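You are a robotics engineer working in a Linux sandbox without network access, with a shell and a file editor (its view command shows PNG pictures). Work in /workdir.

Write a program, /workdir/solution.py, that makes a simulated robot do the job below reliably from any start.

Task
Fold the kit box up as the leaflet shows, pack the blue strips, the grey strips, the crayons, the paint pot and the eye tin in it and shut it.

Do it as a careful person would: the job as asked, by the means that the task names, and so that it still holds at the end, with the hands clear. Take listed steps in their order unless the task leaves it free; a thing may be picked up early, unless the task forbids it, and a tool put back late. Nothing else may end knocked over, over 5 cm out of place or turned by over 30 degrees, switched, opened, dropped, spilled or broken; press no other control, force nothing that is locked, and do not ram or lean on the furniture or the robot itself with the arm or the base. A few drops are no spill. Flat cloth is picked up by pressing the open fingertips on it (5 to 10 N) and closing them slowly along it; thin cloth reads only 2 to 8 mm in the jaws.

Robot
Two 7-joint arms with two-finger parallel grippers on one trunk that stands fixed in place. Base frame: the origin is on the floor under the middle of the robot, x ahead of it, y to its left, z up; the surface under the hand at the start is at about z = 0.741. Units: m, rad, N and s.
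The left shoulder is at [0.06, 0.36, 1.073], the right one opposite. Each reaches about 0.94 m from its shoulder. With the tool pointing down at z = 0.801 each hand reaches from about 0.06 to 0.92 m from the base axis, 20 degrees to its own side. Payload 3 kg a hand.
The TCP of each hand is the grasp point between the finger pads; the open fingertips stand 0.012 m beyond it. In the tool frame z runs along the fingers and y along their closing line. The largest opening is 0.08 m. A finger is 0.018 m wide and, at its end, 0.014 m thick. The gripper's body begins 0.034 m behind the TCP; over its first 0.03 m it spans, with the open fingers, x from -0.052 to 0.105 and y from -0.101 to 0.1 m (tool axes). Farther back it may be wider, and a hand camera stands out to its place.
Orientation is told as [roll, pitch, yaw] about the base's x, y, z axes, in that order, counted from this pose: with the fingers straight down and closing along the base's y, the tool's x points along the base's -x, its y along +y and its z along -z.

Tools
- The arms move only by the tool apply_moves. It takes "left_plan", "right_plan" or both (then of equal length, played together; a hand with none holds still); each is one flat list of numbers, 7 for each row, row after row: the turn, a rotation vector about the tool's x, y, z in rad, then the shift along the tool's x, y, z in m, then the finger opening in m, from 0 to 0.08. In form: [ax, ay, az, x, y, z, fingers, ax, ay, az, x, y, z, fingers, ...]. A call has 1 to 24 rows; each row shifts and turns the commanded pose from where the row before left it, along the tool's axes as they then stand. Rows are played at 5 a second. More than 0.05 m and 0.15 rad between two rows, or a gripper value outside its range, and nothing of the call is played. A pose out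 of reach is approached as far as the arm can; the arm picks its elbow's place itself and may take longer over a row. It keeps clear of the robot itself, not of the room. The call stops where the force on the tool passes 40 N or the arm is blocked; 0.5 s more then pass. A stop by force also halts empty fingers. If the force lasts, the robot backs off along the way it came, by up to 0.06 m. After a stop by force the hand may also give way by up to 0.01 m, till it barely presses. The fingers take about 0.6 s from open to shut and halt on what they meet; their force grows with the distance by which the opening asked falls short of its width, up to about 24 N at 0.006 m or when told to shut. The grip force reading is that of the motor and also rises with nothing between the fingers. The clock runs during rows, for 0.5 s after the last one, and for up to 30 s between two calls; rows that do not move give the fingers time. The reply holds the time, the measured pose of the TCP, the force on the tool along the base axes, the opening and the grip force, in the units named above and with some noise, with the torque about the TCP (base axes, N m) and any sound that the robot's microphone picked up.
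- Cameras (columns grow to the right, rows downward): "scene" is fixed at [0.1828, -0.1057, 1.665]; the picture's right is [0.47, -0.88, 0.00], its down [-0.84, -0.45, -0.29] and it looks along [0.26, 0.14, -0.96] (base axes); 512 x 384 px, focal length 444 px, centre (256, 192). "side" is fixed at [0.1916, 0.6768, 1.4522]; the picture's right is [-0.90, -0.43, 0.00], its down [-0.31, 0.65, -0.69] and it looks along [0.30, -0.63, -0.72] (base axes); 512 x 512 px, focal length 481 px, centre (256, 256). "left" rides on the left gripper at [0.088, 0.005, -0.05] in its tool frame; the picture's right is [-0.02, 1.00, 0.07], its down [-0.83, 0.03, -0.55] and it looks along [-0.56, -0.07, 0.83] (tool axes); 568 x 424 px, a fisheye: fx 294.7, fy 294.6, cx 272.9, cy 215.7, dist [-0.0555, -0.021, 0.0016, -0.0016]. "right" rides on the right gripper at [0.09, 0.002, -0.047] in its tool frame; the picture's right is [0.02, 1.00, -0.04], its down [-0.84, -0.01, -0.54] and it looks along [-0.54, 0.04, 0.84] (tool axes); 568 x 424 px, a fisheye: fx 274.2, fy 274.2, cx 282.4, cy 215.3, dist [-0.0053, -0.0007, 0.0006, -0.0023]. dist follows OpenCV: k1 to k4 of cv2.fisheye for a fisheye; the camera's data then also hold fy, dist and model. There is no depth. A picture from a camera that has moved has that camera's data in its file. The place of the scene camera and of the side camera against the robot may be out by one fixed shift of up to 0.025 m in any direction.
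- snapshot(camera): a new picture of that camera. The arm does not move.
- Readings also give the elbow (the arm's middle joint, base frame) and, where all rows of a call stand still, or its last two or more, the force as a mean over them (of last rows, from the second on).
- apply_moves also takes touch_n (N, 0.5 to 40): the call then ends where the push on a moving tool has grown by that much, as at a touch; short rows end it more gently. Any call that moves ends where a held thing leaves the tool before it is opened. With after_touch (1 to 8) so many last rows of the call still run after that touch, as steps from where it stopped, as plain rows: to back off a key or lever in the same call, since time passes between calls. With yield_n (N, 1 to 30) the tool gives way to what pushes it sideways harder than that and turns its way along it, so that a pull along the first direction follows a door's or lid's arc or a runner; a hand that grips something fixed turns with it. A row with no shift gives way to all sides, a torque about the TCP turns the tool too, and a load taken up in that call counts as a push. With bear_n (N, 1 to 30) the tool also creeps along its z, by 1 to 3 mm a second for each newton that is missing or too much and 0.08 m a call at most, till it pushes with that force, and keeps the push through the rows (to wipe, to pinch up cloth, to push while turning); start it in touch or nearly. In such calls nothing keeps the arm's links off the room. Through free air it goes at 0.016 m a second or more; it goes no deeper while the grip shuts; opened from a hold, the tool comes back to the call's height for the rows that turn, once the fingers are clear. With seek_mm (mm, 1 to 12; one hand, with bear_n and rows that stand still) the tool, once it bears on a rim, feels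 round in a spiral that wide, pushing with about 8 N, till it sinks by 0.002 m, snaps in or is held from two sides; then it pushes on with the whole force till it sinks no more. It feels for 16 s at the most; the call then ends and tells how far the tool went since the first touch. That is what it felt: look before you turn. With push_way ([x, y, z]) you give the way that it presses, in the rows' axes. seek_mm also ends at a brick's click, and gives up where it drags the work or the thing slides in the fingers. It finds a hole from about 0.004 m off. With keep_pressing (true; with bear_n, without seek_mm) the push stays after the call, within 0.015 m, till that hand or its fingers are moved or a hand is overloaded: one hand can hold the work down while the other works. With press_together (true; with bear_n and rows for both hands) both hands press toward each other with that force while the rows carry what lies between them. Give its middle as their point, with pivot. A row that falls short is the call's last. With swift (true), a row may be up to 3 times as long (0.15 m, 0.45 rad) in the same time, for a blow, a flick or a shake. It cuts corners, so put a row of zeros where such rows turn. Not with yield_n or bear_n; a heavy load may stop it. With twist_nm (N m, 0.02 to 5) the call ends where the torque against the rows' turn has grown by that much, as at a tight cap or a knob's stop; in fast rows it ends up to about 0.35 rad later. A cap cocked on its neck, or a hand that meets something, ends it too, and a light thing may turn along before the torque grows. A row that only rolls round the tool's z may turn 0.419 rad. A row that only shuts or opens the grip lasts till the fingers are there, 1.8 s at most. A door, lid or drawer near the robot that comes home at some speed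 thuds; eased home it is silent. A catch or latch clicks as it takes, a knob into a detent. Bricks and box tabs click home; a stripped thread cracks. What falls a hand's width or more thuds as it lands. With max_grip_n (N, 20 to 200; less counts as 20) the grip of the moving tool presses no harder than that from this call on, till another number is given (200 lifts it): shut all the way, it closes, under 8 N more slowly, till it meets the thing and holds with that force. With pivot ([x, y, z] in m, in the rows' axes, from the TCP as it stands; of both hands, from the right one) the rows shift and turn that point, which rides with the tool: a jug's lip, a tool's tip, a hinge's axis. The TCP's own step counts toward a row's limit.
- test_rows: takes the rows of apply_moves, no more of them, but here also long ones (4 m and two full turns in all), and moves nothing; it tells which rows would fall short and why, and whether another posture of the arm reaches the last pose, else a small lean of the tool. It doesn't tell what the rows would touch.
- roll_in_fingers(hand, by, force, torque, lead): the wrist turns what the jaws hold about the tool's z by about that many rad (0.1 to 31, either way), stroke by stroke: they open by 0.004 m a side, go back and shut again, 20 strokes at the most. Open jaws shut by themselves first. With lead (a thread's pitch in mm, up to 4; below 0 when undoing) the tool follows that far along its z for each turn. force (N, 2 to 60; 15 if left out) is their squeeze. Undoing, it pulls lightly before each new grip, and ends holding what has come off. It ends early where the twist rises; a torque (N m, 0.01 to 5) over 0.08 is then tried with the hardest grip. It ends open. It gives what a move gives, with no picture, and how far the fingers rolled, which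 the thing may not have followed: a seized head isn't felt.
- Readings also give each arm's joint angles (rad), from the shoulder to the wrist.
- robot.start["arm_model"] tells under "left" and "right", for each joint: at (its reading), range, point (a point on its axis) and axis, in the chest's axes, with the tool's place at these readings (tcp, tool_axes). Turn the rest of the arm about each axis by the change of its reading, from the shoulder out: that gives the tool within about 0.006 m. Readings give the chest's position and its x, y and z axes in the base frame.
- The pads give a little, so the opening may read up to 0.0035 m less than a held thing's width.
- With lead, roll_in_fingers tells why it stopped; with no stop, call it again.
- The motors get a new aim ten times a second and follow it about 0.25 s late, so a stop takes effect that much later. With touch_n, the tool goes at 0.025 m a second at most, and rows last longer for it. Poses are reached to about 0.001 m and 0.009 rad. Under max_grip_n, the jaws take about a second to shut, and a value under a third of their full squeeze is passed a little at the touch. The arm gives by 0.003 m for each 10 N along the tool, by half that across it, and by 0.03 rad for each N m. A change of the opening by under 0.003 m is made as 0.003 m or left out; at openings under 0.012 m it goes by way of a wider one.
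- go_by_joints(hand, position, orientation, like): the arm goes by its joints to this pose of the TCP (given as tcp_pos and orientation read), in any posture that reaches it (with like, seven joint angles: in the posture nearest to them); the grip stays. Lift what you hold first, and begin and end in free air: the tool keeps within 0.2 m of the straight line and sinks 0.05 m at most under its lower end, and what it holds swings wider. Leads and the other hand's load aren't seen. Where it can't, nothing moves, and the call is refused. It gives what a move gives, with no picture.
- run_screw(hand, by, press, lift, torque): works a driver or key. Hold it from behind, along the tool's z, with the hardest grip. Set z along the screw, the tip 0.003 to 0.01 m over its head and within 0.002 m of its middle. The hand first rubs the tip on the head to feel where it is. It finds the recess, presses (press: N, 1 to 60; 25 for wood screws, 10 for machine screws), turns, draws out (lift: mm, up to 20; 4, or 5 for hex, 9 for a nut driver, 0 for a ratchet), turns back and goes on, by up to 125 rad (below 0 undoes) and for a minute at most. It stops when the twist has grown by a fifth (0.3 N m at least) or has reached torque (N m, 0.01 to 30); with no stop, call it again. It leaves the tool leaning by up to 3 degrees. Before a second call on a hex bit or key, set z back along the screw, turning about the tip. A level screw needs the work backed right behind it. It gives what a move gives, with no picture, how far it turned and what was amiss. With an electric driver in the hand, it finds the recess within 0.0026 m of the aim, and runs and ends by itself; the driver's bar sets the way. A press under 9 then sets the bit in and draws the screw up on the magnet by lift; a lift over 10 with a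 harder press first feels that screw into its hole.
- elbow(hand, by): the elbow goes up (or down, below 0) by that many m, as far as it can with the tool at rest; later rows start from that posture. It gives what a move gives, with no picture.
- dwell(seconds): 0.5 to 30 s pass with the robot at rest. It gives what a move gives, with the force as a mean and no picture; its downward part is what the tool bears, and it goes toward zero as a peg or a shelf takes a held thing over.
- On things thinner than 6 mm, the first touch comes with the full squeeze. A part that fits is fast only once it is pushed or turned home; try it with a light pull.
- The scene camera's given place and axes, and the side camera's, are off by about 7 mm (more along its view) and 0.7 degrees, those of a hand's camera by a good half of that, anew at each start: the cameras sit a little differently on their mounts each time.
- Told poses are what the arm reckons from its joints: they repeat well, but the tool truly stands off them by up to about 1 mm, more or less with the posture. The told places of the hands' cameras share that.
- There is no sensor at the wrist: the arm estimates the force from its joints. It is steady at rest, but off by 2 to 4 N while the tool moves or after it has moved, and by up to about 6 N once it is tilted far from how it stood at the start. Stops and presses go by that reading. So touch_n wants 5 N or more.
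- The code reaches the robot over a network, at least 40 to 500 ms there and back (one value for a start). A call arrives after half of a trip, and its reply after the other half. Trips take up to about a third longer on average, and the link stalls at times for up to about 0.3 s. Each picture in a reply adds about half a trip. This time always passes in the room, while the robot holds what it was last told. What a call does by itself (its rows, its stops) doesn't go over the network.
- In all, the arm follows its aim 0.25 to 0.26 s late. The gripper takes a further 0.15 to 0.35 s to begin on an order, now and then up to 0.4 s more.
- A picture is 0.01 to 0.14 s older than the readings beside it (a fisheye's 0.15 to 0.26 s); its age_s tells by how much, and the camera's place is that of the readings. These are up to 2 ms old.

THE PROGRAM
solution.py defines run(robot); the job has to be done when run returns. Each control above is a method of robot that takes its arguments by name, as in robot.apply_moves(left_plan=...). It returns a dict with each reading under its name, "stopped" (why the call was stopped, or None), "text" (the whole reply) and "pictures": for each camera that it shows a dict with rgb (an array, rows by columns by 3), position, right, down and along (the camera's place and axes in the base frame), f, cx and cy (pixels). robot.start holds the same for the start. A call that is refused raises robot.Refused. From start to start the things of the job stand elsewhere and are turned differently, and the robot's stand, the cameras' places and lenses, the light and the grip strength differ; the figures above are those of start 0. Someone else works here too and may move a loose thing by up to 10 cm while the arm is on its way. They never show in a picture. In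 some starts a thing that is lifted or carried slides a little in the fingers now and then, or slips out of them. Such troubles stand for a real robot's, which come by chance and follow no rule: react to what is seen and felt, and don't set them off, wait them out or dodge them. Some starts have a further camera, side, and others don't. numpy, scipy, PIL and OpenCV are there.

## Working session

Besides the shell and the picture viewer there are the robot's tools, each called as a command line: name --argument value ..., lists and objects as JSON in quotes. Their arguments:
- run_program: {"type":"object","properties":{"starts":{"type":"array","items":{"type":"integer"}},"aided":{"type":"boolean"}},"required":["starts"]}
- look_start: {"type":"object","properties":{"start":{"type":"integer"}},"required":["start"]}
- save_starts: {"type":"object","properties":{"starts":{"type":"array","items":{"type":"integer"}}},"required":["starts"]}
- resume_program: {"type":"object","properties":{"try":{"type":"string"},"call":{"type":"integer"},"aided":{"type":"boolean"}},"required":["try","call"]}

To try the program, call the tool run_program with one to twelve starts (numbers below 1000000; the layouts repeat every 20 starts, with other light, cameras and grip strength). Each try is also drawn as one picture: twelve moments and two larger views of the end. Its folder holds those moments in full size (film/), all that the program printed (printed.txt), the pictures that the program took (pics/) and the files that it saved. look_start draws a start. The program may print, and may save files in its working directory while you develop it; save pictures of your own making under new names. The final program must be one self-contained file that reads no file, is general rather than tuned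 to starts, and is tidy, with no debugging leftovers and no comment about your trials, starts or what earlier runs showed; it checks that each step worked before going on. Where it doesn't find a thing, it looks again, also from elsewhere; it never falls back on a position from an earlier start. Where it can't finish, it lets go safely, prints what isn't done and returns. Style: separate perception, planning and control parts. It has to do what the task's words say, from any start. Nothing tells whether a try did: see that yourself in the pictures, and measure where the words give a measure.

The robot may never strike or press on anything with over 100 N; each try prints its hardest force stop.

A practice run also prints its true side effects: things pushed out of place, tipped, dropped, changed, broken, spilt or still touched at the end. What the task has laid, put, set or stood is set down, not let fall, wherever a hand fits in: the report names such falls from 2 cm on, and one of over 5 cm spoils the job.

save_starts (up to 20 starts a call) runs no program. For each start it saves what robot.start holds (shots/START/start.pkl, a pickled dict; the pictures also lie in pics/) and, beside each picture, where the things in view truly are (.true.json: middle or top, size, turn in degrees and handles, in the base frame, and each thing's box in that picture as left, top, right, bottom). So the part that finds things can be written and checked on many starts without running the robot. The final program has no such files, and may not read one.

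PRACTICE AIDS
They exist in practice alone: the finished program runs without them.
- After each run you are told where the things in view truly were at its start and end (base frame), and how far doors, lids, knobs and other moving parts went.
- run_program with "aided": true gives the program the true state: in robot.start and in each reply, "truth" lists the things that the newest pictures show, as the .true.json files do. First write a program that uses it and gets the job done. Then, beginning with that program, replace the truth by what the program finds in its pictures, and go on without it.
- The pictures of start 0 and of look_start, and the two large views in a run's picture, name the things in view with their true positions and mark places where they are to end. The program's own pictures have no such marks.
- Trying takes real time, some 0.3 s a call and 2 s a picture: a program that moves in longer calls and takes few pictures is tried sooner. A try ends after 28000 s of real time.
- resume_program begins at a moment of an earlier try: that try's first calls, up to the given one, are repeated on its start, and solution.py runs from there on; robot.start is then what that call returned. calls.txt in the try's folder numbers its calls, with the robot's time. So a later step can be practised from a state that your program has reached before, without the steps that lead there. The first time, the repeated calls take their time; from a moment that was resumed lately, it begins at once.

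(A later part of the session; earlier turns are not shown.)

```bash
cd /workdir && cat src/1_models.py && cat mk && cat dev/hooks.py
```

```text
"""Fold the kit box, pack the five things in it and shut it.

Lengths are in mm and angles in degrees. The box's frame lies on the table under
the middle of its base, with x away from the robot and y toward the lid.
"""
from collections import namedtuple
from dataclasses import dataclass, field, replace
from functools import partial

import cv2
import numpy as np
from scipy import ndimage, optimize
from scipy.spatial.transform import Rotation

LEFT, RIGHT = HANDS = ("left", "right")


class Trouble(Exception):
    """A step did not go as it should."""


# ------------------------------------------------------------------ geometry

def vec(*values):
    return np.array(values, float)


UP = vec(0, 0, 1)
FINGERS_DOWN = np.diag([-1.0, 1.0, -1.0])


def sin(angle):
    return np.sin(np.radians(angle))


def cos(angle):
    return np.cos(np.radians(angle))


def unit(v):
    return v / (np.linalg.norm(v, axis=-1, keepdims=True) + 1e-12)


def wrap(angle, period=360):
    return (angle + period / 2) % period - period / 2


def bearing(direction):
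    return np.degrees(np.arctan2(direction[1], direction[0]))


def turn(axis, angle):
    return Rotation.from_euler(axis, angle, degrees=True).as_matrix()


def attitude(yaw, lean=0, toward=0):
    """Tool axes: fingers down at this yaw, then the wrist leant toward a bearing."""
    return turn("z", toward) @ turn("y", lean) @ turn("z", yaw - toward) @ FINGERS_DOWN


@dataclass(frozen=True)
class Frame:
    """An upright frame within the base frame."""
    origin: np.ndarray
    yaw: float = 0.0

    @property
    def axes(self):
        return turn("z", self.yaw)

    def to_base(self, points):
        return self.origin + np.asarray(points, float) @ self.axes.T

    def from_base(self, points):
        return (np.asarray(points, float) - self.origin) @ self.axes

    def is_off(self, other, distance, angle):
        return np.linalg.norm((self.origin - other.origin)[:2]) > distance or abs(self.yaw - other.yaw) > angle


def prism(outline, low, high):
    """The half-spaces (normals, offsets) of a convex outline drawn out along z."""
    corners = np.c_[outline, np.zeros(len(outline))]
    normals = unit(np.cross(np.roll(corners, -1, 0) - corners, UP))
    normals *= np.sign(normals[0] @ (corners[0] - corners.mean(0)))
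    return np.r_[normals, [UP, -UP]], np.r_[(normals * corners).sum(1), high, -low]


def placed(solid, axes, origin):
    normals = solid[0] @ axes.T
    return normals, solid[1] + normals @ origin


def rays_hit(solids, eye, rays, within=np.inf):
    """Which rays meet a solid within that multiple of their length."""
    hit = np.zeros(len(rays), bool)
    for normals, offsets in solids:
        slope = rays @ normals.T + 1e-12
        reach = (offsets - normals @ eye) / slope
        enter = np.where(slope < 0, reach, 0).max(1, initial=0)
        hit |= enter < np.where(slope > 0, reach, np.inf).min(1, initial=within)
    return hit


def oblong(x0, x1, y0, y1):
    return np.array([(x0, y0), (x1, y0), (x1, y1), (x0, y1)], float)


def along_outline(outline, spacing):
    """Evenly spaced points on a closed outline, and its direction at each."""
    points, directions = [], []
    for a, b in zip(outline, np.roll(outline, -1, 0)):
        count = max(1, round(np.linalg.norm(b - a) / spacing))
        points += [a + (b - a) * (k + 0.5) / count for k in range(count)]
        directions += [unit(b - a)] * count
    return np.array(points), np.array(directions)


# ------------------------------------------------- shapes of the box and hand

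CARD = 3.0
WALL = 47.0
HALF_X, HALF_Y = 81.5, 76.5
LID_HALF, LID_LENGTH = 76.5, 143.5

Panel = namedtuple("Panel", "parent outward crease outline")


def cut_blank():
    """The panels of the flat blank; each is creased `crease` mm along `outward`."""
    back, front = vec(0, 1, 0), vec(0, -1, 0)
    panels = {
        "base": Panel(None, back, 0, oblong(-HALF_X, HALF_X, -HALF_Y, HALF_Y)),
        "front wall": Panel("base", front, HALF_Y, oblong(-HALF_X, HALF_X, -123.5, -HALF_Y)),
        "wall top": Panel("front wall", front, 123.5, oblong(-79, 79, -130.5, -123.5)),
        "inner wall": Panel("wall top", front, 130.5,
                            vec((-79, -130.5), (-76, -175.5), (76, -175.5), (79, -130.5))),
        "back wall": Panel("base", back, HALF_Y, oblong(-HALF_X, HALF_X, HALF_Y, 123.5)),
        "lid": Panel("back wall", back, 123.5, oblong(-77.5, 77.5, 123.5, 267)),
        "tuck": Panel("lid", back, 267, vec((-72, 267), (72, 267), (60.5, 305.5), (-60.5, 305.5))),
    }
    front_ear = vec((84.5, -73), (126.5, -73), (126.5, -115), (116.5, -133), (84.5, -133))
    back_ear = vec((84.5, 73), (126.5, 73), (126.5, 110), (116.5, 128), (84.5, 128))
    wing = vec((76.5, 129.5), (84, 131.5), (92, 137), (98, 143.5), (108, 158), (115.5, 174),
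               (115.5, 245), (76.5, 260))
    for end, sign in (("near", -1), ("far", 1)):
        mirror, outward, side = (sign, 1), vec(sign, 0, 0), f"{end} side"
        panels[side] = Panel("base", outward, HALF_X, oblong(HALF_X, 128.5, -73, 73) * mirror)
        panels[f"{end} front ear"] = Panel(side, front, 73, front_ear * mirror)
        panels[f"{end} back ear"] = Panel(side, back, 73, back_ear * mirror)
        panels[f"{end} wing"] = Panel("lid", outward, LID_HALF, wing * mirror)
        panels[f"{end} tab"] = Panel("inner wall", front, 175.5, oblong(28, 61, -178.5, -175.5) * mirror)
    return panels


PANELS = cut_blank()
SLABS = {name: prism(panel.outline, 0, CARD) for name, panel in PANELS.items()}
RIMS = {name: along_outline(np.c_[panel.outline, [CARD / 2] * len(panel.outline)], 4)
        for name, panel in PANELS.items()}


def hangs_on(name, other):
    return name is not None and (name == other or hangs_on(PANELS[name].parent, other))


@dataclass(frozen=True)
class Box:
    """Where the box is and how far each of its creases is folded."""
    frame: Frame
    folds: dict = field(default_factory=dict)

    def fold(self, name):
        return self.folds.get(name, 0.0)

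    def folded(self, folds):
        return replace(self, folds={**self.folds, **folds})

    def moved(self, shift, yaw=0.0):
        return replace(self, frame=Frame(self.frame.origin + shift, self.frame.yaw + yaw))

    def placements(self):
        """For each panel, the (axes, origin) that take the flat blank to the base frame."""
        result = {None: (self.frame.axes, self.frame.origin)}
        for name, panel in PANELS.items():
            axes, origin = result[panel.parent]
            point, axis = crease_line(name)
            bend = Rotation.from_rotvec(axis * np.radians(self.fold(name))).as_matrix()
            result[name] = axes @ bend, origin + axes @ (point - bend @ point)
        del result[None]
        return result

    def solids(self):
        return [placed(SLABS[name], *where) for name, where in self.placements().items()]

    def rim(self):
        """Points along the edges of all panels."""
        return np.concatenate([RIMS[name][0] @ axes.T + origin for name, (axes, origin) in self.placements().items()])


def crease_line(name):
    panel = PANELS[name]
    return panel.outward * panel.crease + UP * CARD / 2, np.cross(panel.outward, UP)


def hand_solids(tcp, axes, opening):
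    """A gripper with its camera and wrist, drawn a little large."""
    blocks = [(-26, 26, -105, 105, -60, -31), (-35, 35, -105, 105, -104, -52),
              (-56, -30, -19, 19, -89, -42), (-60, 60, -60, 60, -300, -100)]
    for thickness, low, high in ((18, -6, 15), (30, -34, -3)):
        inner, outer = opening / 2 - 3, opening / 2 + thickness
        blocks += [(-13, 13, inner, outer, low, high), (-13, 13, -outer, -inner, low, high)]
    blocks += [(76, 116, -20, 22, -89, -45), (30, 85, -9, 11, -104, -61)]
    return [placed(prism(oblong(*block[:4]), *block[4:]), axes, tcp) for block in blocks]



# -------------------------------------------------------- the things to pack

Kind = namedtuple("Kind", "size round ground prints")

WHITE, INK, YELLOW = (195, 182, 160), (45, 40, 35), (190, 155, 55)
WAX = (145, 55, 45), (185, 100, 50), (70, 115, 55), (55, 80, 135), (100, 60, 110), INK
LABEL = [(WHITE, -15.1, 15.1, -20, 20), ((140, 128, 110), -12, 12, -7, 7)]

# A print is a colour with (x0, x1, y0, y1) of an oblong or (x, y, radius) of a disc.
KINDS = {
    "blue strips": Kind((107, 29.7, 18.5), False, (48, 78, 130), LABEL),
    "grey strips": Kind((107, 29.7, 18.5), False, (100, 90, 90), LABEL),
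    "crayons": Kind((85, 46, 18), False, YELLOW, [
        ((105, 88, 48), -36, 36, 9, 19.5),
        *((colour, 12.3 * k - 35.2, 12.3 * k - 26.3, -30, 2.5) for k, colour in enumerate(WAX))]),
    "paint pot": Kind((37, 37, 34.5), True, (165, 120, 55), [
        ((76, 66, 58), 0, 0, 14.2), ((172, 145, 45), -14.5, 14.5, -4, 4)]),
    "eye tin": Kind((45, 45, 22), True, (150, 150, 130), [
        ((52, 102, 50), 0, 0, 20), ((115, 145, 102), -10.5, 10.5, -11, -5.7),
        *((WHITE, x, 5, 6.9) for x in (-7.5, 7.5)), *((INK, x, 4, 3.1) for x in (-6.7, 8.3))]),
}


@dataclass(frozen=True)
class Thing:
    """A thing to pack: the middle and the axes of its top in the base frame, and its scale."""
    name: str
    top: np.ndarray
    axes: np.ndarray
    scale: float = 1.0

    @property
    def size(self):
        return np.multiply(KINDS[self.name].size, (self.scale, self.scale, 1))

    @property
    def yaw(self):
        return bearing(self.axes[:, 0])

    def changed(self, by):
        """Shifted, turned about its own axes and scaled by seven numbers."""
        return Thing(self.name, self.top + self.axes @ by[:3],
                     self.axes @ Rotation.from_rotvec(np.radians(by[3:6])).as_matrix(), self.scale + by[6])

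    def carried(self, start, end):
        """Where it comes to as the hand that holds it goes from one (tcp, axes) to another."""
        spin = end[1] @ start[1].T
        return replace(self, top=end[0] + spin @ (self.top - start[0]), axes=spin @ self.axes)

    def rim(self):
        """Points along the edge of its top."""
        if KINDS[self.name].round:
            outline = np.array([(cos(angle), sin(angle)) for angle in range(0, 360, 6)])
        else:
            outline = along_outline(oblong(-1, 1, -1, 1), 0.05)[0]
        return self.top + (outline * self.size[:2] / 2) @ self.axes[:, :2].T

#!/usr/bin/env python3
"""mk [until=NAME] [RUN STEP] | mk final"""
import sys,glob,base64,zlib,pickle
a=sys.argv[1:]; src=''.join(open(f).read() for f in sorted(glob.glob('/workdir/src/[0-9]_*.py')))
if a!=['final']:
    until=[x[6:] for x in a if x.startswith('until=')]; a=[x for x in a if '=' not in x]; state=None
    if a:
        d=sorted(glob.glob('/workdir/runs/'+a[0]+'*'))[-1]; b=open(f'{d}/state{int(a[1]):02d}.pkl','rb').read()
        st=pickle.loads(b); state=base64.b64encode(zlib.compress(b)).decode(); print('resume',d.split('/')[-1],'call',st['n'],st['name'])
    src+=open('/workdir/dev/hooks.py').read()+f'STATE = {state!r}\nUNTIL = {(until or [None])[0]!r}\n'
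    for x in sys.argv[1:]:
        if x.startswith('with='): src+=open('/workdir/dev/'+x[5:]+'.py').read()
compile(src,'s','exec'); open('/workdir/solution.py','w').write(src)
import symtable,builtins,re
def walk(t):
    yield t
    for c in t.get_children(): yield from walk(c)
top=symtable.symtable(src,'s','exec'); defined={s.get_name() for s in top.get_symbols() if s.is_assigned() or s.is_imported() or s.is_namespace()}|set(dir(builtins))
used={s.get_name() for t in walk(top) for s in t.get_symbols() if s.is_global() and s.is_referenced()}
if used-defined: print('UNDEFINED',used-defined)
if a==['final']: print('unused',defined-used-set(dir(builtins))-{'run'},[m for m in re.findall(r'    def (\w+)',src) if len(re.findall(r'\b'+m+r'\b',src))<2], 'long',[i+1 for i,l in enumerate(src.split('\n')) if len(l)>120])


# ================= DEV HOOKS =================
import pickle, base64, zlib, sys, traceback, time
np.set_printoptions(suppress=True, linewidth=200, precision=1)
LOG = open('log.txt', 'w', buffering=1); JL = open('joints.txt', 'w', buffering=1)
def log(*a): print(*a, file=LOG)
TN = {'left side': 'near side', 'right side': 'far side', 'left front ear': 'near front ear', 'right front ear': 'far front ear', 'left back ear': 'near back ear',
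      'right back ear': 'far back ear', 'left lid wing': 'near wing', 'right lid wing': 'far wing', 'lid flap': 'tuck'}
def short(n): return {'front wall': 'FW', 'back wall': 'BW', 'inner wall': 'IW', 'wall top': 'WT'}.get(n) or ''.join(w[0] for w in n.split())
class Dev: n = 0; job = None; true = {}; shown = {}; things = {}; seen = {}; nview = 0; bx = None
def true_frame():
    t = Dev.things.get('kit box')
    if t: return Frame(np.array(t['centre']) * 1000 - (0, 0, 1.5), t['yaw'])
def callers():
    f = sys._getframe(2); out = []
    while f and f.f_code.co_name != 'run':
        if f.f_code.co_name not in ('play', 'move_both', 'move', 'call', 'wrapped', '<listcomp>', '<lambda>', 'attempt'): out.append(f.f_code.co_name)
        f = f.f_back
    return '<'.join(out[:2])
class Proxy:
    def __init__(s, r): s.r = r; s.start = r.start; s.Refused = r.Refused; s.note(r.start)
    def note(s, rep):
        for t in rep.get('truth') or []:
            Dev.things[t['name']] = t; Dev.seen[t['name']] = Dev.n
            if 'now' in t: Dev.true[TN.get(t['name'][8:], t['name'][8:])] = t['now']
    def __getattr__(s, name):
        def call(**kw):
            try: rep = getattr(s.r, name)(**kw)
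            except s.Refused as e: log('REFUSED', name, callers(), str(e)[:200]); raise
            Dev.n += 1; s.note(rep); F = Dev.job.arms.frame
            out = [f'#{Dev.n} {callers()}']
            hs = [h for h in HANDS if h + '_plan' in kw or kw.get('hand') == h]
            for h in hs:
                R = Rotation.from_euler('xyz', rep[h + '_orientation']).as_matrix() @ FINGERS_DOWN
                out.append(f"{h[0]}{F.from_base(np.array(rep[h + '_tcp_pos']) * 1000 + R @ TIP).round(1).tolist()} F{(rep[h + '_force'] @ F.axes).round().astype(int).tolist()} g{rep[h + '_grip_width'] * 1000:.1f}".replace(', ', ','))
            a = {k: v for k, v in Dev.true.items() if abs(v - Dev.shown.get(k, 0)) > 1.5}; Dev.shown.update(a)
            if a: out.append(' '.join(f'{short(k)}={v:.0f}' for k, v in sorted(a.items())))
            T = true_frame()
            if T and (Dev.bx is None or np.linalg.norm(T.origin - Dev.bx.origin) > 1.6 or abs(T.yaw - Dev.bx.yaw) > 1.5):
                Dev.bx = T; out.append(f'box{F.from_base(T.origin).round().astype(int).tolist()} y{T.yaw - F.yaw:.0f}')
            for k in KINDS:
                t = Dev.things.get(k); c = t and np.r_[F.from_base(np.array(t['centre']) * 1000), t['yaw'] - F.yaw, t.get('tilt', 0)]
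                if t and np.abs(np.r_[np.array(t['centre']) * 1000, t.get('tilt', 0)] - Dev.shown.get(k, 0)).max() > 2.5:
                    if k in Dev.shown: out.append(f'{k.split()[0]}{c.round().astype(int).tolist()}'.replace(', ', ','))
                    Dev.shown[k] = np.r_[np.array(t['centre']) * 1000, t.get('tilt', 0)]
            if rep.get('stopped'): out.append(('STOP ' + str(rep['stopped']).split('; the commanded')[0].split(' (the readings')[0].split(': ', 1)[-1]).replace('STOP the force on the tool changed by as much as was asked', 'touch'))
            for ln in rep.get('text', '').split('\n'):
                if 'heard' in ln: out.append('SND ' + ln)
            if len(out) > 1: log(' | '.join(out))
            if 'left_joint angles' in rep: JL.write(repr([str(Dev.n), rep['left_joint angles'], rep['right_joint angles'], rep.get('stopped')]) + '\n')
            return rep
        return call
def plain(b): return (b.frame.origin, b.frame.yaw, dict(b.folds)) if b else None
_views = Arms.views
def views(s, *c):
    vs = _views(s, *c); T = true_frame()
    pickle.dump(dict(n=Dev.n, who=callers(), views=[(v.camera, dict(v.picture, rgb=cv2.imencode('.png', np.asarray(v.picture['rgb'], np.uint8))[1]), v.hands, v.mount.copy()) for v in vs],
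                     box=plain(Dev.job.box), true=T and (T.origin, T.yaw, dict(Dev.true)), things=dict(Dev.things)), open(f'look{Dev.n:03d}.pkl', 'wb'))
    return vs
Arms.views = views
_fit = fit_box
def fit_box(views, box, creases=(), **kw):
    f = _fit(views, box, creases, **kw); T = true_frame(); F = f.box.frame
    log(f'  FIT#{Dev.n} {F.origin} y{F.yaw:.1f} n{f.agreeing} {f.share:.2f}', f'err{F.from_base(T.origin)} {T.yaw - F.yaw:.1f}' if T else '',
        ' '.join(f'{short(k)}={f.box.fold(k):.0f}~{f.doubt[k]:.1f}' + (f'({Dev.true[k]:.0f})' if k in Dev.true else '') for k in creases),
        *([v.mount for v in views[:2]] if kw.get('mounts') else []))
    return f
_best = best_frame
def best_frame(table, *a):
    f = _best(table, *a); log('  GOAL', f.origin, f.yaw, 'edge', round(table.edge), round(table.slope, 2)); return f
_print = print
def print(*a, **k):
    if 'file' in k: _print(*a, **k)
    else: _print('  SAY', *a, file=LOG)
RENAME = {'pack': 'pack the blue strips'}
_ft = fit_thing; _bm = best_match
def best_match(views, guesses, doubt, *more):
    global fit_thing
    fits = []
    def fit_thing(*a): fits.append(_ft(*a)); return fits[-1]
    x = _bm(views, guesses, doubt, *more); t = Dev.things.get(guesses[0].name); o = ''
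    if x:
        o = f'{Dev.job.box.frame.from_base(x.top)} y{x.yaw:.0f} tilt{np.degrees(np.arccos(min(1, x.axes[2, 2]))):.0f}'
        if t: o += f" err{x.top - np.r_[t['centre'][:2], t['foot_top_z'][1]] * 1000} {wrap(x.yaw - t['yaw'], 180):.0f} L{x.size[0] - t['size'][0] * 1000:.1f}"
    log(f'  THING#{Dev.n} {guesses[0].name}', ' '.join(f'{l:.2f}' for _, l in fits), o); return x
def freeze(o):
    if isinstance(o, Room): return ('@name', [k for k, v in globals().items() if v is o][0])
    if isinstance(o, (Frame, Box, Table, Aim)) or type(o).__name__ in ('Thing', 'Board'): return ('@', type(o).__name__, freeze(vars(o)))
    if isinstance(o, dict): return {k: freeze(v) for k, v in o.items()}
    return o
def thaw(o):
    if isinstance(o, tuple) and len(o) == 2 and isinstance(o[0], str) and o[0] == '@name': return globals()[o[1]]
    if isinstance(o, tuple) and len(o) == 3 and isinstance(o[0], str) and o[0] == '@':
        x = object.__new__(globals()[o[1]]); x.__dict__.update(thaw(o[2])); return x
    if isinstance(o, dict): return {k: thaw(v) for k, v in o.items()}
    return o
def run(robot):
    first = 0
    if STATE:
        st = pickle.loads(zlib.decompress(base64.b64decode(STATE))); Dev.n = st['n']
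        robot.start.setdefault('arm_model', st['arms']['model']); robot.start.setdefault('chest position', st['arms']['chest'] / 1000)
        for k, v in st['arms']['reply'].items(): robot.start.setdefault(k, v)
    job = Dev.job = Job(Proxy(robot))
    steps = STEPS; names = [getattr(s, '__name__', None) or s[0] for s in steps]
    if STATE:
        vars(job).update(thaw(st['job'])); vars(job.arms).update(thaw(st['arms'])); first = names.index(RENAME.get(st['name'], st['name']))
        job.goal = job.goal or (job.box and first > 1 and job.box.frame) or None
    for i, step in list(enumerate(steps))[first:]:
        if names[i] == UNTIL: break
        a = {k: v for k, v in vars(job.arms).items() if k != 'robot'}; a['reply'] = {k: v for k, v in a['reply'].items() if k not in ('pictures', 'truth')}
        pickle.dump(dict(n=Dev.n, name=names[i], job=freeze({k: v for k, v in vars(job).items() if k != 'arms'}), arms=freeze(a)), open(f'state{i:02d}.pkl', 'wb'))
        log(f'== {i} {names[i]} call {Dev.n} t={job.arms.reply.get("t")}')
        try: (step if callable(step) else lambda: job.attempt(*step))()
        except Trouble as e: log('FAILED', e); _print('FAILED', names[i], e); break
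        except Exception: log(traceback.format_exc()); _print('CRASH', names[i]); break
    log('== end', Dev.n, job.arms.reply.get('t'), {short(k): round(v) for k, v in Dev.true.items() if abs(v) > 2})
```

```bash
cd /workdir && cat src/3_things.py src/4_planning.py
```

```text
def printed_top(name, points):
    """The colours of a thing's top at points in its own frame, and which of the points lie on it."""
    kind, x, y = KINDS[name], points[..., 0], points[..., 1]
    colours = np.full(points.shape, kind.ground, np.float32)
    for colour, *shape in kind.prints:
        if len(shape) == 3:
            depth = shape[2] - np.hypot(x - shape[0], y - shape[1])
        else:
            depth = np.minimum.reduce([x - shape[0], shape[1] - x, y - shape[2], shape[3] - y])
        colours += np.clip(0.5 + depth / 2.5, 0, 1)[..., None] * (colour - colours)
    across = points[..., :2] / (np.divide(kind.size[:2], 2) - 0.5)
    return colours, np.linalg.norm(across, 2 if kind.round else np.inf, axis=-1) < 1


def shades(colours):
    return np.log(np.nan_to_num(colours, nan=90) + 20)


def pattern(colours, mask, blur):
    """The shades within the mask, blurred, as a unit vector that ignores sloping light and most of a cast."""
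    weight = np.repeat(mask[..., None], 3, 2).astype(np.float32)
    total, share = (cv2.GaussianBlur(image, (0, 0), blur)[mask] for image in (shades(colours) * weight, weight))
    values = total / share
    for ramp in np.nonzero(mask):
        ramp = unit(ramp - ramp.mean())
        values = values - (ramp * (ramp @ values.mean(1)))[:, None]
    return unit((values - 0.7 * values.mean(0) - 0.3 * values.mean()).ravel())


def likely_places(view, name, grid, count):
    """The poses on a level grid at which the picture looks most like the thing's top."""
    colours = view.sample(cv2.GaussianBlur(view.rgb, (0, 0), 1), grid)
    image, pitch = shades(colours), grid[1, 0, 0] - grid[0, 0, 0]
    half = pitch * np.ceil(np.hypot(*KINDS[name].size[:2]) / 2 / pitch)
    patch = level_grid(-half, half + 1, -half, half + 1, 0, pitch)
    yaws, scores = np.arange(0, 360, 10), []
    for yaw in yaws:
        drawn, mask = printed_top(name, patch @ turn("z", yaw))
        kernel = np.zeros_like(drawn)
        kernel[mask] = pattern(drawn, mask, 0.7).reshape(-1, 3)
        match = sum(cv2.filter2D(image[..., k], -1, kernel[..., k]) for k in range(3))
        mean, square = (cv2.filter2D(image ** power, -1, mask / mask.sum()) for power in (1, 2))
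        scores.append(match / np.sqrt(mask.sum() * ((square - mean ** 2).sum(2) + 0.27 * mean.var(2) + 0.03)))
    best = np.max(scores, 0) * np.isfinite(colours[..., 0])
    peaks = sorted(zip(*np.nonzero(best == ndimage.maximum_filter(best, 15))), key=lambda at: -best[at])
    return [Thing(name, grid[at], turn("z", yaws[np.argmax(scores, 0)[at]])) for at in peaks[:count]]


FREE = vec(30, 30, 30, 2, 2, 30, 0.3)  # doubts about a thing's shift, turn and scale
ON_ITS_LEVEL = vec(30, 30, 0, 0, 0, 30, 0)
IN_THE_JAWS = vec(30, 30, 0, 0, 0, 0, 0)


def fit_thing(views, thing, doubt):
    """Fit the print on a thing's top to the pictures; return the thing and the likeness (up to 1)."""
    length, width, _ = np.ceil(np.divide(KINDS[thing.name].size, 2))
    patch = level_grid(-length, length + 1, -width, width + 1, 0, 1)
    drawn, on_top = printed_top(thing.name, patch)
    steps = np.diag([0.4, 0.4, 0.4, 1, 1, 1, 0.01])[doubt > 0]
    prior, total = np.diag(0.03 * (steps.sum(1) / doubt[doubt > 0]) ** 2), np.zeros(len(steps))

    def points(guess):
        return guess.top + guess.scale * patch @ guess.axes.T

    def in_sight(view):
        hidden = rays_hit(view.hands, view.eye, (points(thing) - view.eye).reshape(-1, 3), 0.9)
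        return on_top & np.isfinite(view.sample(view.brightness, points(thing))) & ~hidden.reshape(on_top.shape)

    def seen(guess):
        return np.concatenate([pattern(view.sample(view.rgb, points(guess)), mask, blur) for view, mask in masks])

    for blur in (4, 2, 0.8):
        masks = [(view, mask) for view, mask in zip(views, map(in_sight, views)) if mask.sum() > 0.6 * on_top.sum()]
        if not masks:
            return thing, 0.0
        wanted = np.concatenate([pattern(drawn, mask, blur) for _, mask in masks])
        for _ in range(6):
            slopes = np.array([seen(thing.changed(step)) - seen(thing.changed(-step)) for step in steps]) / 2
            change = np.linalg.solve(slopes @ slopes.T + prior, slopes @ (wanted - seen(thing)) - prior @ total)
            change /= max(1, np.abs(change).max() / 8)
            thing, total = thing.changed(change @ steps), total + change
    return thing, float(wanted @ seen(thing)) / len(masks)


ALIKE = {"blue strips": 0.88, "grey strips": 0.88, "crayons": 0.62, "paint pot": 0.75, "eye tin": 0.6}


def best_match(views, guesses, doubt, leniency=0.0):
    """The best of the guesses once fitted to the pictures, or None if none is borne out."""
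    fits = [fit_thing(views, guess, doubt) for guess in guesses]
    fits = [(thing, likeness) for thing, likeness in fits
            if likeness > ALIKE[thing.name] - leniency and abs(thing.scale - 1) < 0.16]
    return max(fits, key=lambda fit: fit[1])[0] if fits else None


def find_thing(views, name, last_seen, grid):
    """Find a thing where it was last seen, or else with its top about on the grid."""
    return (last_seen and best_match(views, [last_seen], FREE)
            or best_match(views, [guess for view in views for guess in likely_places(view, name, grid, 2)], FREE))

# ------------------------------------------------------------------ planning

TIP = vec(0, 0, 12)  # between the fingertips, in the tool's axes
NOSE = vec(-9, 0, 12)  # the fingertips' edge that faces away from the camera
HEEL = vec(9, 0, 12)  # their edge that faces it
FINGER = 14.0  # a fingertip's thickness
HOVER = 80.0  # fingertips at this height pass over the box's walls


@dataclass(frozen=True)
class Aim:
    """A hand's pose: the tool's `point` is at `place`. No `opening` leaves the jaws as they are."""
    place: np.ndarray
    axes: np.ndarray
    opening: float = None
    point: np.ndarray = field(default_factory=TIP.copy)

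    def shifted(self, shift):
        return replace(self, place=np.add(self.place, shift))

    def at_height(self, z):
        return replace(self, place=vec(*self.place[:2], z))

    def opened(self, opening):
        return replace(self, opening=opening)


def waiting_for(aims):
    """For each hand's aim, a pose above it and toward that hand's end of the box."""
    return {hand: Aim((aim.place[0] / 2, aim.place[1] + 110 * OWN_END[hand], 125), aim.axes)
            for hand, aim in aims.items()}


def looking_down_at(x, y, z):
    """The right hand with its camera nearly over that place."""
    return Aim((x, y + 60, z + 165), attitude(90, 18, 90), 80)


OWN_END = {LEFT: 1, RIGHT: -1}
TABLE_ABOUT = 741.0
OVERVIEW = {LEFT: Aim((440, 230, 300), attitude(0, 18)), RIGHT: Aim((440, -130, 300), attitude(0, 18))}
ROUND_THE_BLANK = [{LEFT: Aim((-20, 190, 130), attitude(0)), RIGHT: Aim((-30, -130, 150), attitude(0))},
                   {LEFT: Aim((0, 170, 170), attitude(90)), RIGHT: Aim((10, -150, 110), attitude(180))},
                   {LEFT: Aim((0, 230, 120), attitude(-90)), RIGHT: Aim((0, -110, 120), attitude(90))}]
OVER_TRAY = {LEFT: Aim((0, 250, 125), attitude(-90)), RIGHT: Aim((0, -50, 145), attitude(90))}
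OVER_LID = {**OVER_TRAY, LEFT: Aim((0, 270, 125), attitude(90))}
BY_OPEN_BOX = {LEFT: Aim((0, 330, 210), attitude(-90, 20, 90)), RIGHT: Aim((0, -5, 150), attitude(90))}
BY_SHUT_BOX = {LEFT: Aim((0, 160, 110), attitude(-90)), RIGHT: Aim((0, -140, 110), attitude(90))}

Room = namedtuple("Room", "clear carried left_near right_far")

TRAY_ROOM = Room(clear=[(-165, 165, -150, 310), (-90, 90, -208, 0), (0, 226, 25, 100)],
                 carried=[(-142, -62, 0), (-100, 130, 0), (-60, 267, 0)],
                 left_near=[(-8, 110, 0), (0, 205, 0)], right_far=[(125, -125, 0), (70, -40, 0), (-122, 125, 0)])
LID_ROOM = Room(clear=[(-90, 90, -120, 345), (0, 214, 195, 270)],
                carried=[(-130, 186, 0), (-90, -76, 0)],
                left_near=[], right_far=[(-140, 186, 0)])
PACK_ROOM = Room(clear=[(-110, 130, -212, 0), (-110, 165, -130, 400)],
                 carried=[(-125, -76, 0), (-125, 76, 0)],
                 left_near=[(-20, 50, 0)], right_far=[(45, 30, 0)])


def best_frame(table, room, shoulders, now):
    """A place for the box that gives both hands the room and the reach which a stage needs."""
    best = np.inf, now
    for yaw in range(-14, 15, 2):
        axes = turn("z", yaw)
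        origins = level_grid(380, 560, 60, 330, now.origin[2], 5).reshape(-1, 1, 3)
        cost = 0.3 * yaw ** 2 + 0.002 * ((origins[:, 0] - now.origin) ** 2).sum(1)
        x, y, _ = np.moveaxis((table.obstacles - origins) @ axes, 2, 0)
        for x0, x1, y0, y1 in room.clear:
            depth = np.minimum.reduce([x - x0, x1 - x, y - y0, y1 - y]).max(1, initial=-99)
            cost += 10 * np.maximum(depth, 0) ** 2 + 0.2 * np.maximum(depth + 15, 0) ** 2
        carried, left, right = (origins + np.reshape(points, (-1, 3)) @ axes.T for points in room[1:])
        cost += 0.5 * (np.maximum(table.overhang(carried), 0) ** 2).sum(1)
        cost += 0.2 * (np.maximum(390 - np.linalg.norm((left - shoulders[LEFT])[..., :2], axis=2), 0) ** 2).sum(1)
        cost += 0.2 * (np.maximum(np.linalg.norm((right - shoulders[RIGHT])[..., :2], axis=2) - 740, 0) ** 2).sum(1)
        if cost.min() < best[0]:
            best = cost.min(), Frame(origins[cost.argmin(), 0], yaw)
    return best[1]


ELBOW_OUT = {LEFT: 42, RIGHT: -30}


def elbow_out_posture(model, hand, tcp, axes):
    """Joint angles for a pose in the chest's axes, with the elbow swung away from the other arm."""
    points, spins = 1000 * np.array(model["point"]), unit(np.array(model["axis"]))

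    def misses(joints):
        bent, origin, places = np.eye(3), np.zeros(3), []
        for point, bend in zip(points, Rotation.from_rotvec(spins * (joints - model["at"])[:, None]).as_matrix()):
            places.append(bent @ point + origin)
            bent, origin = bent @ bend, origin + bent @ (point - bend @ point)
        elbow, reach = places[3] - places[0], unit(places[4] - places[0])
        aside = unit(np.cross(UP, reach))
        swivel = np.degrees(np.arctan2(elbow @ aside, elbow @ np.cross(reach, aside)))
        twist = Rotation.from_matrix(bent @ np.transpose(model["tool_axes"]) @ axes.T).as_rotvec()
        return np.r_[bent @ model["tcp"] * 1000 + origin - tcp, 300 * twist, 0.1 * (swivel - ELBOW_OUT[hand])]

    low, high = np.transpose(model["range"])
    tries = [optimize.least_squares(misses, [0, 0.7, 0.9, 2.1, -0.7, 0.9, wrist], bounds=(low + 0.1, high - 0.1),
                                    max_nfev=60) for wrist in (-2.5, 0.8)]
    return min(tries, key=lambda result: result.cost).x
```

```bash
cd /workdir && cat src/5_moves.py src/6_control.py
```

```text
def on_blank(yaw):
    """Where the hands press to drag a blank that lies at this yaw, with all fingertips off its creases."""
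    return {LEFT: Aim((np.clip(yaw, 0, 32), 200, 0), attitude(-yaw), 20),
            RIGHT: Aim((0, 29 * cos(yaw) - 100, 0), attitude(-yaw), 44)}


# A flap is bent to `overfold` for some `seconds`, so that it springs back to about `rest`.
Flap = namedtuple("Flap", "hand root length yaw lean_aside holder overfold seconds rest")

_ON_LID = Aim((42, 256, 3), attitude(-90, 22, 90), 46)
_BY_LID_CREASE = Aim((-10, 150, 3), attitude(90, 20, -90), 60)
FLAPS = {
    "near side": Flap(RIGHT, (-HALF_X, -62), WALL, 90, 0, Aim((62, 24, 0), attitude(0), 80), 151, 20, 87.5),
    "far side": Flap(LEFT, (HALF_X, 62), WALL, -90, 0, Aim((-58, -24, 0), attitude(180), 80), 151, 20, 87.5),
    "near wing": Flap(RIGHT, (-LID_HALF, 184), 39, 90, 12, _ON_LID, 160, 3, 91),
    "far wing": Flap(LEFT, (LID_HALF, 233), 39, -90, 0, _BY_LID_CREASE, 160, 3, 91),
    "tuck": Flap(LEFT, (30, 267), 38.5, 0, 0, _BY_LID_CREASE, 122, 0, 61),
}
SIDES, LID_FLAPS = ("near side", "far side"), ("near wing", "far wing", "tuck")


class FlapPlan:
    """How a shut finger's outer face takes a flap by its rim and folds it over."""

    def __init__(self, name):
        self.flap, self.out = FLAPS[name], PANELS[name].outward
        self.root = vec(*self.flap.root, 0)
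        self.axes = attitude(self.flap.yaw)
        self.point = TIP - FINGER * self.out @ self.axes

    def rim(self, angle):
        """The flap's lower outer edge, from the root."""
        length, half = self.flap.length, CARD / 2
        return (self.out * (length * cos(angle) + half * sin(angle))
                + UP * (half + length * sin(angle) - half * cos(angle)))

    def beside(self, angle, gap):
        aim = Aim(self.root + self.rim(angle) + gap * self.out, self.axes, 0, self.point)
        return aim.at_height(max(aim.place[2] - 8, 1.5))

    def lifting(self, touching, angles):
        return [touching.shifted(self.rim(angle) - self.rim(angles[0])) for angle in angles]

    def pushing(self, angle):
        lean = np.interp(angle, (40, 80, 150, 165), (0, 22, 22, 0))
        slope = max(angle, 90 - lean)
        below_rim = np.interp(angle, (32, 80), (6, 10)) * (self.out * cos(slope) + UP * sin(slope))
        aside = turn("x", np.interp(angle, (40, 80), (0, self.flap.lean_aside)))
        axes = aside @ attitude(self.flap.yaw, lean, bearing(self.out))
        return Aim(self.root + self.rim(angle) - below_rim, axes, 0, self.point)

    def leaving(self, overfold):
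        clear = replace(self.pushing(95), axes=turn("x", self.flap.lean_aside) @ self.axes).shifted(18 * self.out)
        return [self.pushing(angle) for angle in np.linspace(overfold, 95, 6)] + [clear, clear.at_height(HOVER)]


Ear = namedtuple("Ear", "hand yaw holder")

ON_BACK_WALL = Aim((-12, 110, 0), attitude(0), 80)
EARS = {
    "far back ear": Ear(LEFT, -90, Aim((0, -110, 0), attitude(180), 80)),
    "near back ear": Ear(RIGHT, 90, _ON_LID),
    "far front ear": Ear(RIGHT, 90, ON_BACK_WALL),
    "near front ear": Ear(RIGHT, 90, ON_BACK_WALL),
}


def ear_plan(name, side_fold, pinch=16):
    """Aims that sweep an ear inward, pinch it toward its side wall, and leave again.

    After a front ear the side is pushed upright, or the ear's corner would stand in the inner wall's way.
    """
    across, along = PANELS[PANELS[name].parent].outward, PANELS[name].outward
    wall = HALF_X + 40 * cos(side_fold) / sin(side_fold)

    def aim(inward, beyond, z, opening):
        return Aim(across * (wall - inward) + along * (73 + beyond) + z * UP, attitude(EARS[name].yaw), opening)

    squeezed = wall - 86 + pinch / 2
    sweep = [aim(*at, 0) for at in ((-38, 52, 23), (-10, 52, 23), (8, 46, 24), (19, 33, 29), (16, 22, 35), (12, 16, 37))]
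    sweep += [aim(12, 16, 37, 50)] * 2 + [aim(12, -5, 37, 50), aim(squeezed, -30, 37, 50)]
    leave = [aim(squeezed, -30, 37, 50)] * 3 + [aim(12, -5, 37, 50), aim(12, 24, 37, 50)]
    if "front" in name:
        leave += [aim(32, 24, 37, 80)] * 3 + [aim(32, -15, 37, 80)] + [aim(wall - 41.5, -15, 37, 80)] * 3
    return sweep, [aim(squeezed, -30, 37, pinch)] * 6, leave + [leave[-1].shifted(5 * across).at_height(HOVER)]


class FrontPlan:
    """How the open right hand lifts the front wall by the inner wall's rim, and rolls that over."""
    OPENING = 62
    FIRST, SECOND = (NOSE + vec(0, side * (62 / 2 + FINGER), 0) for side in (1, -1))

    @staticmethod
    def rim(angle):
        return 55 * vec(0, 1 - cos(angle), sin(angle))

    def finger(self, point, place, yaw, roll):
        return Aim(place, turn("y", roll) @ attitude(yaw), self.OPENING, point)

    def before_rim(self):
        return self.finger(self.FIRST, (-45, -185, 0), 87, -0.4)

    def lifting(self, start):
        """The first finger lifts the rim by friction, so that the second gets under it."""
        angles = [0] * 6 + list(np.cumsum(np.linspace(1, 2.6, 8)))
        aims = [self.finger(self.FIRST, start + self.rim(a), 87, -0.4 + 6.4 * a / angles[-1]) for a in angles]
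        aims += [self.finger(self.FIRST, aims[-1].place, yaw, 6) for yaw in (88.5, 90)]
        second = aims[-1].place + aims[-1].axes @ (self.SECOND - self.FIRST)
        aims += [self.finger(self.SECOND, second, yaw, 6) for yaw in (91.5, 93)]
        return aims + [self.finger(self.SECOND, second + self.rim(a) - self.rim(angles[-1]), 93 + k, 6 - k)
                       for k, a in enumerate((17, 20, 23, 26))]

    def raising(self):
        middle = TIP - vec(0, (self.OPENING + FINGER) / 2, 0)
        return [self.finger(middle, (42, -HALF_Y - out - 9 * abs(sin(yaw)) - 7 * abs(cos(yaw)), z), yaw, 0)
                for out, z, yaw in ((86, 27, 100), (78, 41, 110), (66, 55, 125), (48, 68, 150), (35, 74, 165),
                                    (22, 77, 180), (-5, 77, 180), (-26, 73, 180))]

    @staticmethod
    def astride(x, y, z, opening):
        return Aim((x, y, z), attitude(180, 15), opening)

    def rolling(self):
        """The inner finger draws outward as it bends the inner wall down, to keep the front wall off the ears."""
        return [self.astride(*at) for at in (
            (52, -75, 70, 56), (52, -63, 66, 40), (52, -65.5, 58, 40), (52, -66, 47, 40), (52, -65.5, 37, 33),
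            (52, -68, 30, 26), (52, -70.5, 24, 20), (52, -70.5, 16, 20), (40, -73, 15, 14), (40, -73, 13, 9))]


def on_front_wall(z, opening):
    return Aim((0, -73, z), attitude(180), opening)


def behind_lid(y, z, lean, x=0):
    return Aim((x, y, z), attitude(-90, lean, 90), 66, NOSE)


def tipped(aim, angle):
    """An aim that moves with the tray as that tips forward over its front edge."""
    edge = vec(0, -78, 0)
    return replace(aim, place=edge + turn("x", angle) @ (aim.place - edge), axes=turn("x", angle) @ aim.axes)


def under_lid(tip, slope, lean, x=0):
    """The left fingertips far out under the lid, which rises at `slope` from the tipped tray."""
    _, y, z = tipped(behind_lid(HALF_Y, CARD / 2, 0), tip).place
    return behind_lid(y + 165 * cos(slope), z + 165 * sin(slope), lean, x)


def on_lid(fold, distance, above=CARD / 2):
    """y and z of a point of the lid, with the back wall upright."""
    return (HALF_Y - distance * sin(fold) + above * cos(fold),
            WALL + CARD / 2 + distance * cos(fold) + above * sin(fold))


def astride_lid(fold, yaw=0, roll=8):
    """The left hand with one finger on the lid and, at yaw 0, the other behind the back wall."""
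    return Aim((-22 - 7 * sin(yaw), *on_lid(fold, 66 - 7 * cos(yaw))),
               turn("x", fold - 90) @ turn("z", yaw) @ turn("x", -roll) @ FINGERS_DOWN, 66, TIP - vec(0, 33, 0))


def against_tuck(lid_fold, tuck_fold):
    """The right fingertips on the tuck's outer face."""
    slope, distance = tuck_fold + lid_fold - 90, np.interp(tuck_fold, (55, 108), (31, 26))
    y, z = on_lid(lid_fold, LID_LENGTH, 0)
    place = (-15, y + 2 - distance * cos(slope) - CARD / 2 * sin(slope), z - distance * sin(slope) + CARD / 2 * cos(slope))
    return Aim(place, attitude(90, 33, -90), 60, NOSE)




Grasp = namedtuple("Grasp", "aim leeway tight_side")


def tip_depth(thing):
    """How far the fingertips reach below a thing's top."""
    return min(thing.size[2] - 6, 18)


def plan_grasp(thing, obstacles):
    """The grasp, in the base frame, that keeps the fingers best clear of the obstacle points."""
    if KINDS[thing.name].round:
        options = [(yaw, 0, abs(yaw - 110) / 100) for yaw in range(20, 200, 10)]
    else:
        options = [(100 + wrap(thing.yaw - 100, 180), along, abs(along) / 8) for along in range(-24, 25, 3)]
    grasps = []
    for yaw, along, awkward in options:
        axes = turn("z", yaw)
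        place = thing.top + axes @ (along, 0, -tip_depth(thing))
        x, y, z = ((obstacles - place) @ axes).T
        gap = np.abs(y) - thing.size[1] / 2 - np.interp(z, (18, 37, 43, 46), (FINGER, 26, 26, 80))
        beside = (z > -2) & (np.abs(x) < np.where(z < 43, 12, 34))
        left, right = (gap[beside & (side * y > 0)].min(initial=14) for side in (1, -1))
        aim = Aim(place + axes[:, 1] * (left - right) / 4, attitude(yaw), thing.size[1] + (left + right) / 2)
        grasp = Grasp(aim, min(left, right), axes[:, 1] * (1 if left < right else -1))
        grasps.append((min(grasp.leeway, 9) - awkward, grasp))
    return max(grasps, key=lambda rated: rated[0])[1]


def prying(thing, grasp):
    """The shut fingers, leant so that one edge dips into the gap that is too tight for a grasp."""
    side, gap = grasp.tight_side, FINGER + grasp.leeway
    axes = attitude(bearing(-grasp.aim.axes[:, 0]), 28, bearing(side))
    place = grasp.aim.place + side * ((thing.top - grasp.aim.place) @ side + thing.size[1] / 2 + 0.7 * gap)
    return Aim(place, axes, 0, TIP + FINGER * side @ grasp.aim.axes).at_height(thing.top[2] + 3)


STRIPS_FROM, STRIPS_APART, ELBOW_ROOM = -66, 24, 18


def slot(thing, strips):
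    """Where the middle of a thing's top is set down in the box, and the hand's yaw there.

    The bundles of strips lie side by side and carry the crayons and the tin; the pot stands beside them.
    The first bundle is set down ELBOW_ROOM short of its place, which the fingers need at the wall.
    """
    (length, width, height), (_, strip_width, strip_height) = thing.size, strips.size
    x, y, below, yaw = {
        "blue strips": (STRIPS_FROM + ELBOW_ROOM + width / 2, 1.5, 0, 90),
        "grey strips": (STRIPS_FROM + strip_width + STRIPS_APART + width / 2, 1.5, 0, 90),
        "crayons": (STRIPS_FROM + length / 2, -45 + width / 2, strip_height, 180),
        "paint pot": (46, 20, 0, 180),
        "eye tin": (STRIPS_FROM + strip_width + STRIPS_APART / 2, 32, strip_height, 90),
    }[thing.name]
    return vec(x, y, CARD + below + height), yaw


def lies_inside(thing, box):
    """Whether the thing lies in the box clear of the lid, its wings and its tuck."""
    x, y, z = box.frame.from_base(thing.rim()).T
    return np.abs(x).max() < 74 and y.min() > -64 and y.max() < 73 and z.max() < 54

# ------------------------------------------------------------------- control

class Arms:
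    """Moves the hands along aims that are given in `frame`, and takes their pictures."""

    def __init__(self, robot):
        self.robot, self.reply = robot, robot.start
        self.model = robot.start["arm_model"]
        self.chest = 1000 * np.array(robot.start["chest position"])
        self.shoulders = {hand: self.chest + 1000 * np.array(self.model[hand]["point"][0]) for hand in HANDS}
        self.frame = Frame(vec(0, 0, 0))
        self.sent = {hand: self.measured(hand) for hand in HANDS}
        self.opening = {hand: min(self.width(hand), 80) for hand in HANDS}
        self.mounts = {hand: np.zeros(len(MOUNT_DOUBT)) for hand in HANDS}

    def measured(self, hand):
        axes = Rotation.from_euler("xyz", self.reply[f"{hand}_orientation"]).as_matrix() @ FINGERS_DOWN
        return 1000 * np.array(self.reply[f"{hand}_tcp_pos"]), axes

    def at(self, hand, point=TIP):
        """Where the hand is."""
        tcp, axes = self.measured(hand)
        return Aim(self.frame.from_base(tcp + axes @ point), self.frame.axes.T @ axes, None, point)

    def aim(self, hand, point=TIP):
        """Where the hand has been told to be."""
        tcp, axes = self.sent[hand]
        return Aim(self.frame.from_base(tcp + axes @ point), self.frame.axes.T @ axes, None, point)

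    def force(self, hand):
        return self.reply[f"{hand}_force"] @ self.frame.axes

    def width(self, hand):
        return 1000 * self.reply[f"{hand}_grip_width"]

    def in_base(self, aim):
        axes = self.frame.axes @ aim.axes
        return self.frame.to_base(aim.place) - axes @ aim.point, axes

    def from_base(self, aim):
        return replace(aim, place=self.frame.from_base(aim.place), axes=self.frame.axes.T @ aim.axes)

    def play(self, ways, step=30.0, **options):
        """Play equally long lists of aims, one for each hand; return why that stopped early, if it did."""
        rows = {hand: [] for hand in ways}
        for aims in zip(*ways.values()):
            legs = {}
            for hand, aim in zip(ways, aims):
                (tcp, axes), goal = self.sent[hand], self.in_base(aim)
                legs[hand] = axes, Rotation.from_matrix(axes.T @ goal[1]).as_rotvec(), goal[0] - tcp
                self.sent[hand] = goal
                if aim.opening is not None:
                    self.opening[hand] = np.clip(aim.opening, 0, 80)
            count = 1 + int(max(max(np.linalg.norm(twist) / 0.123, np.linalg.norm(shift) / (step + 1e-3))
                                for _, twist, shift in legs.values()))
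            for hand, (axes, twist, shift) in legs.items():
                for k in range(count):
                    stride = shift / count @ axes @ Rotation.from_rotvec(twist * k / count).as_matrix()
                    rows[hand].append([*twist / count, *stride / 1000, self.opening[hand] / 1000])
        for first in range(0, len(rows[hand]), 24):
            plans = {f"{hand}_plan": np.ravel(rows[hand][first:first + 24]).tolist() for hand in ways}
            self.reply = self.robot.apply_moves(**plans, **options)
            if self.reply["stopped"]:
                break
        if self.reply["stopped"] or "bear_n" in options:
            self.sent.update({hand: self.measured(hand) for hand in ways})
        return self.reply["stopped"]

    def miss(self, hand):
        return np.linalg.norm(self.at(hand).place - self.aim(hand).place)

    def move_both(self, ways, step=30.0, slack=4.0):
        """Follow the aims against little resistance, and make sure of arriving."""
        for _ in range(3):
            stopped = self.play(ways, step)
            if stopped and "left the tool" not in stopped:
                raise Trouble(stopped)
            misses = {hand: self.miss(hand) for hand in ways}
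            for hand in ways:
                if np.linalg.norm(self.force(hand)) < 9:
                    self.sent[hand] = blend(self.sent[hand], self.measured(hand), 1 if misses[hand] > 1.5 else 0.4)
            if max(misses.values()) < slack and not stopped:
                return
            ways = {hand: aims[-1:] for hand, aims in ways.items()}
        raise Trouble("a hand did not get to where it was sent")

    def move(self, hand, *aims, **options):
        self.move_both({hand: aims}, **options)

    def push(self, hand, aim, step=4.0):
        """Go to an aim against card that may hold the hand short of it."""
        for _ in range(3):
            stopped = self.play({hand: [aim]}, step)
            if not stopped:
                return
            if "left the tool" not in stopped:
                raise Trouble(stopped)

    def shift(self, hand, shift, **options):
        self.move(hand, self.aim(hand).shifted(shift), **options)

    def swing(self, hand, aim):
        """Go through free air by the joints, ending with the elbow out."""
        tcp, axes = self.in_base(aim)
        like = elbow_out_posture(self.model[hand], hand, tcp - self.chest, axes)
        try:
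            self.reply = self.robot.go_by_joints(
                hand=hand, position=(tcp / 1000).tolist(), like=like.tolist(),
                orientation=Rotation.from_matrix(axes @ FINGERS_DOWN).as_euler("xyz").tolist())
            self.sent[hand] = self.measured(hand)
        except self.robot.Refused:
            self.move(hand, aim)

    def touch(self, hand, shift, step=1.0, force=5):
        """Feel the way along `shift`; tell whether the hand met something."""
        return bool(self.play({hand: [self.aim(hand).shifted(shift)]}, step, touch_n=force))

    def lower(self, hand, aim):
        """Go to an aim slowly, and stop at anything in the way."""
        if self.play({hand: [aim]}, 5, touch_n=10):
            raise Trouble("something is in the hand's way")
        if self.miss(hand) > 4:
            self.move(hand, aim, step=5)

    def ease_off(self, hand, shift, opening=None):
        """Move a hand from where it is, whether or not that gets stopped."""
        self.play({hand: [self.at(hand).shifted(shift).opened(opening)]}, 12)
        self.sent[hand] = self.measured(hand)

    def press(self, hand, aims, way, force, **options):
        """Follow the aims while pushing along `way` with that force."""
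        return self.play({hand: aims}, bear_n=force, push_way=(way @ aims[0].axes).tolist(), **options)

    def wait(self, seconds):
        self.reply = self.robot.dwell(seconds=seconds)

    def views(self, *cameras):
        self.wait(0.5)
        solids = {hand: hand_solids(*self.measured(hand), self.width(hand)) for hand in HANDS}
        return [View(camera, self.robot.snapshot(camera=camera)["pictures"][camera],
                     solids[camera][:-2] + solids[other_hand(camera)], self.mounts[camera]) for camera in cameras]


def other_hand(hand):
    return LEFT if hand == RIGHT else RIGHT


def blend(pose, other, share):
    twist = Rotation.from_matrix(pose[1].T @ other[1]).as_rotvec()
    return pose[0] + share * (other[0] - pose[0]), pose[1] @ Rotation.from_rotvec(share * twist).as_matrix()
```

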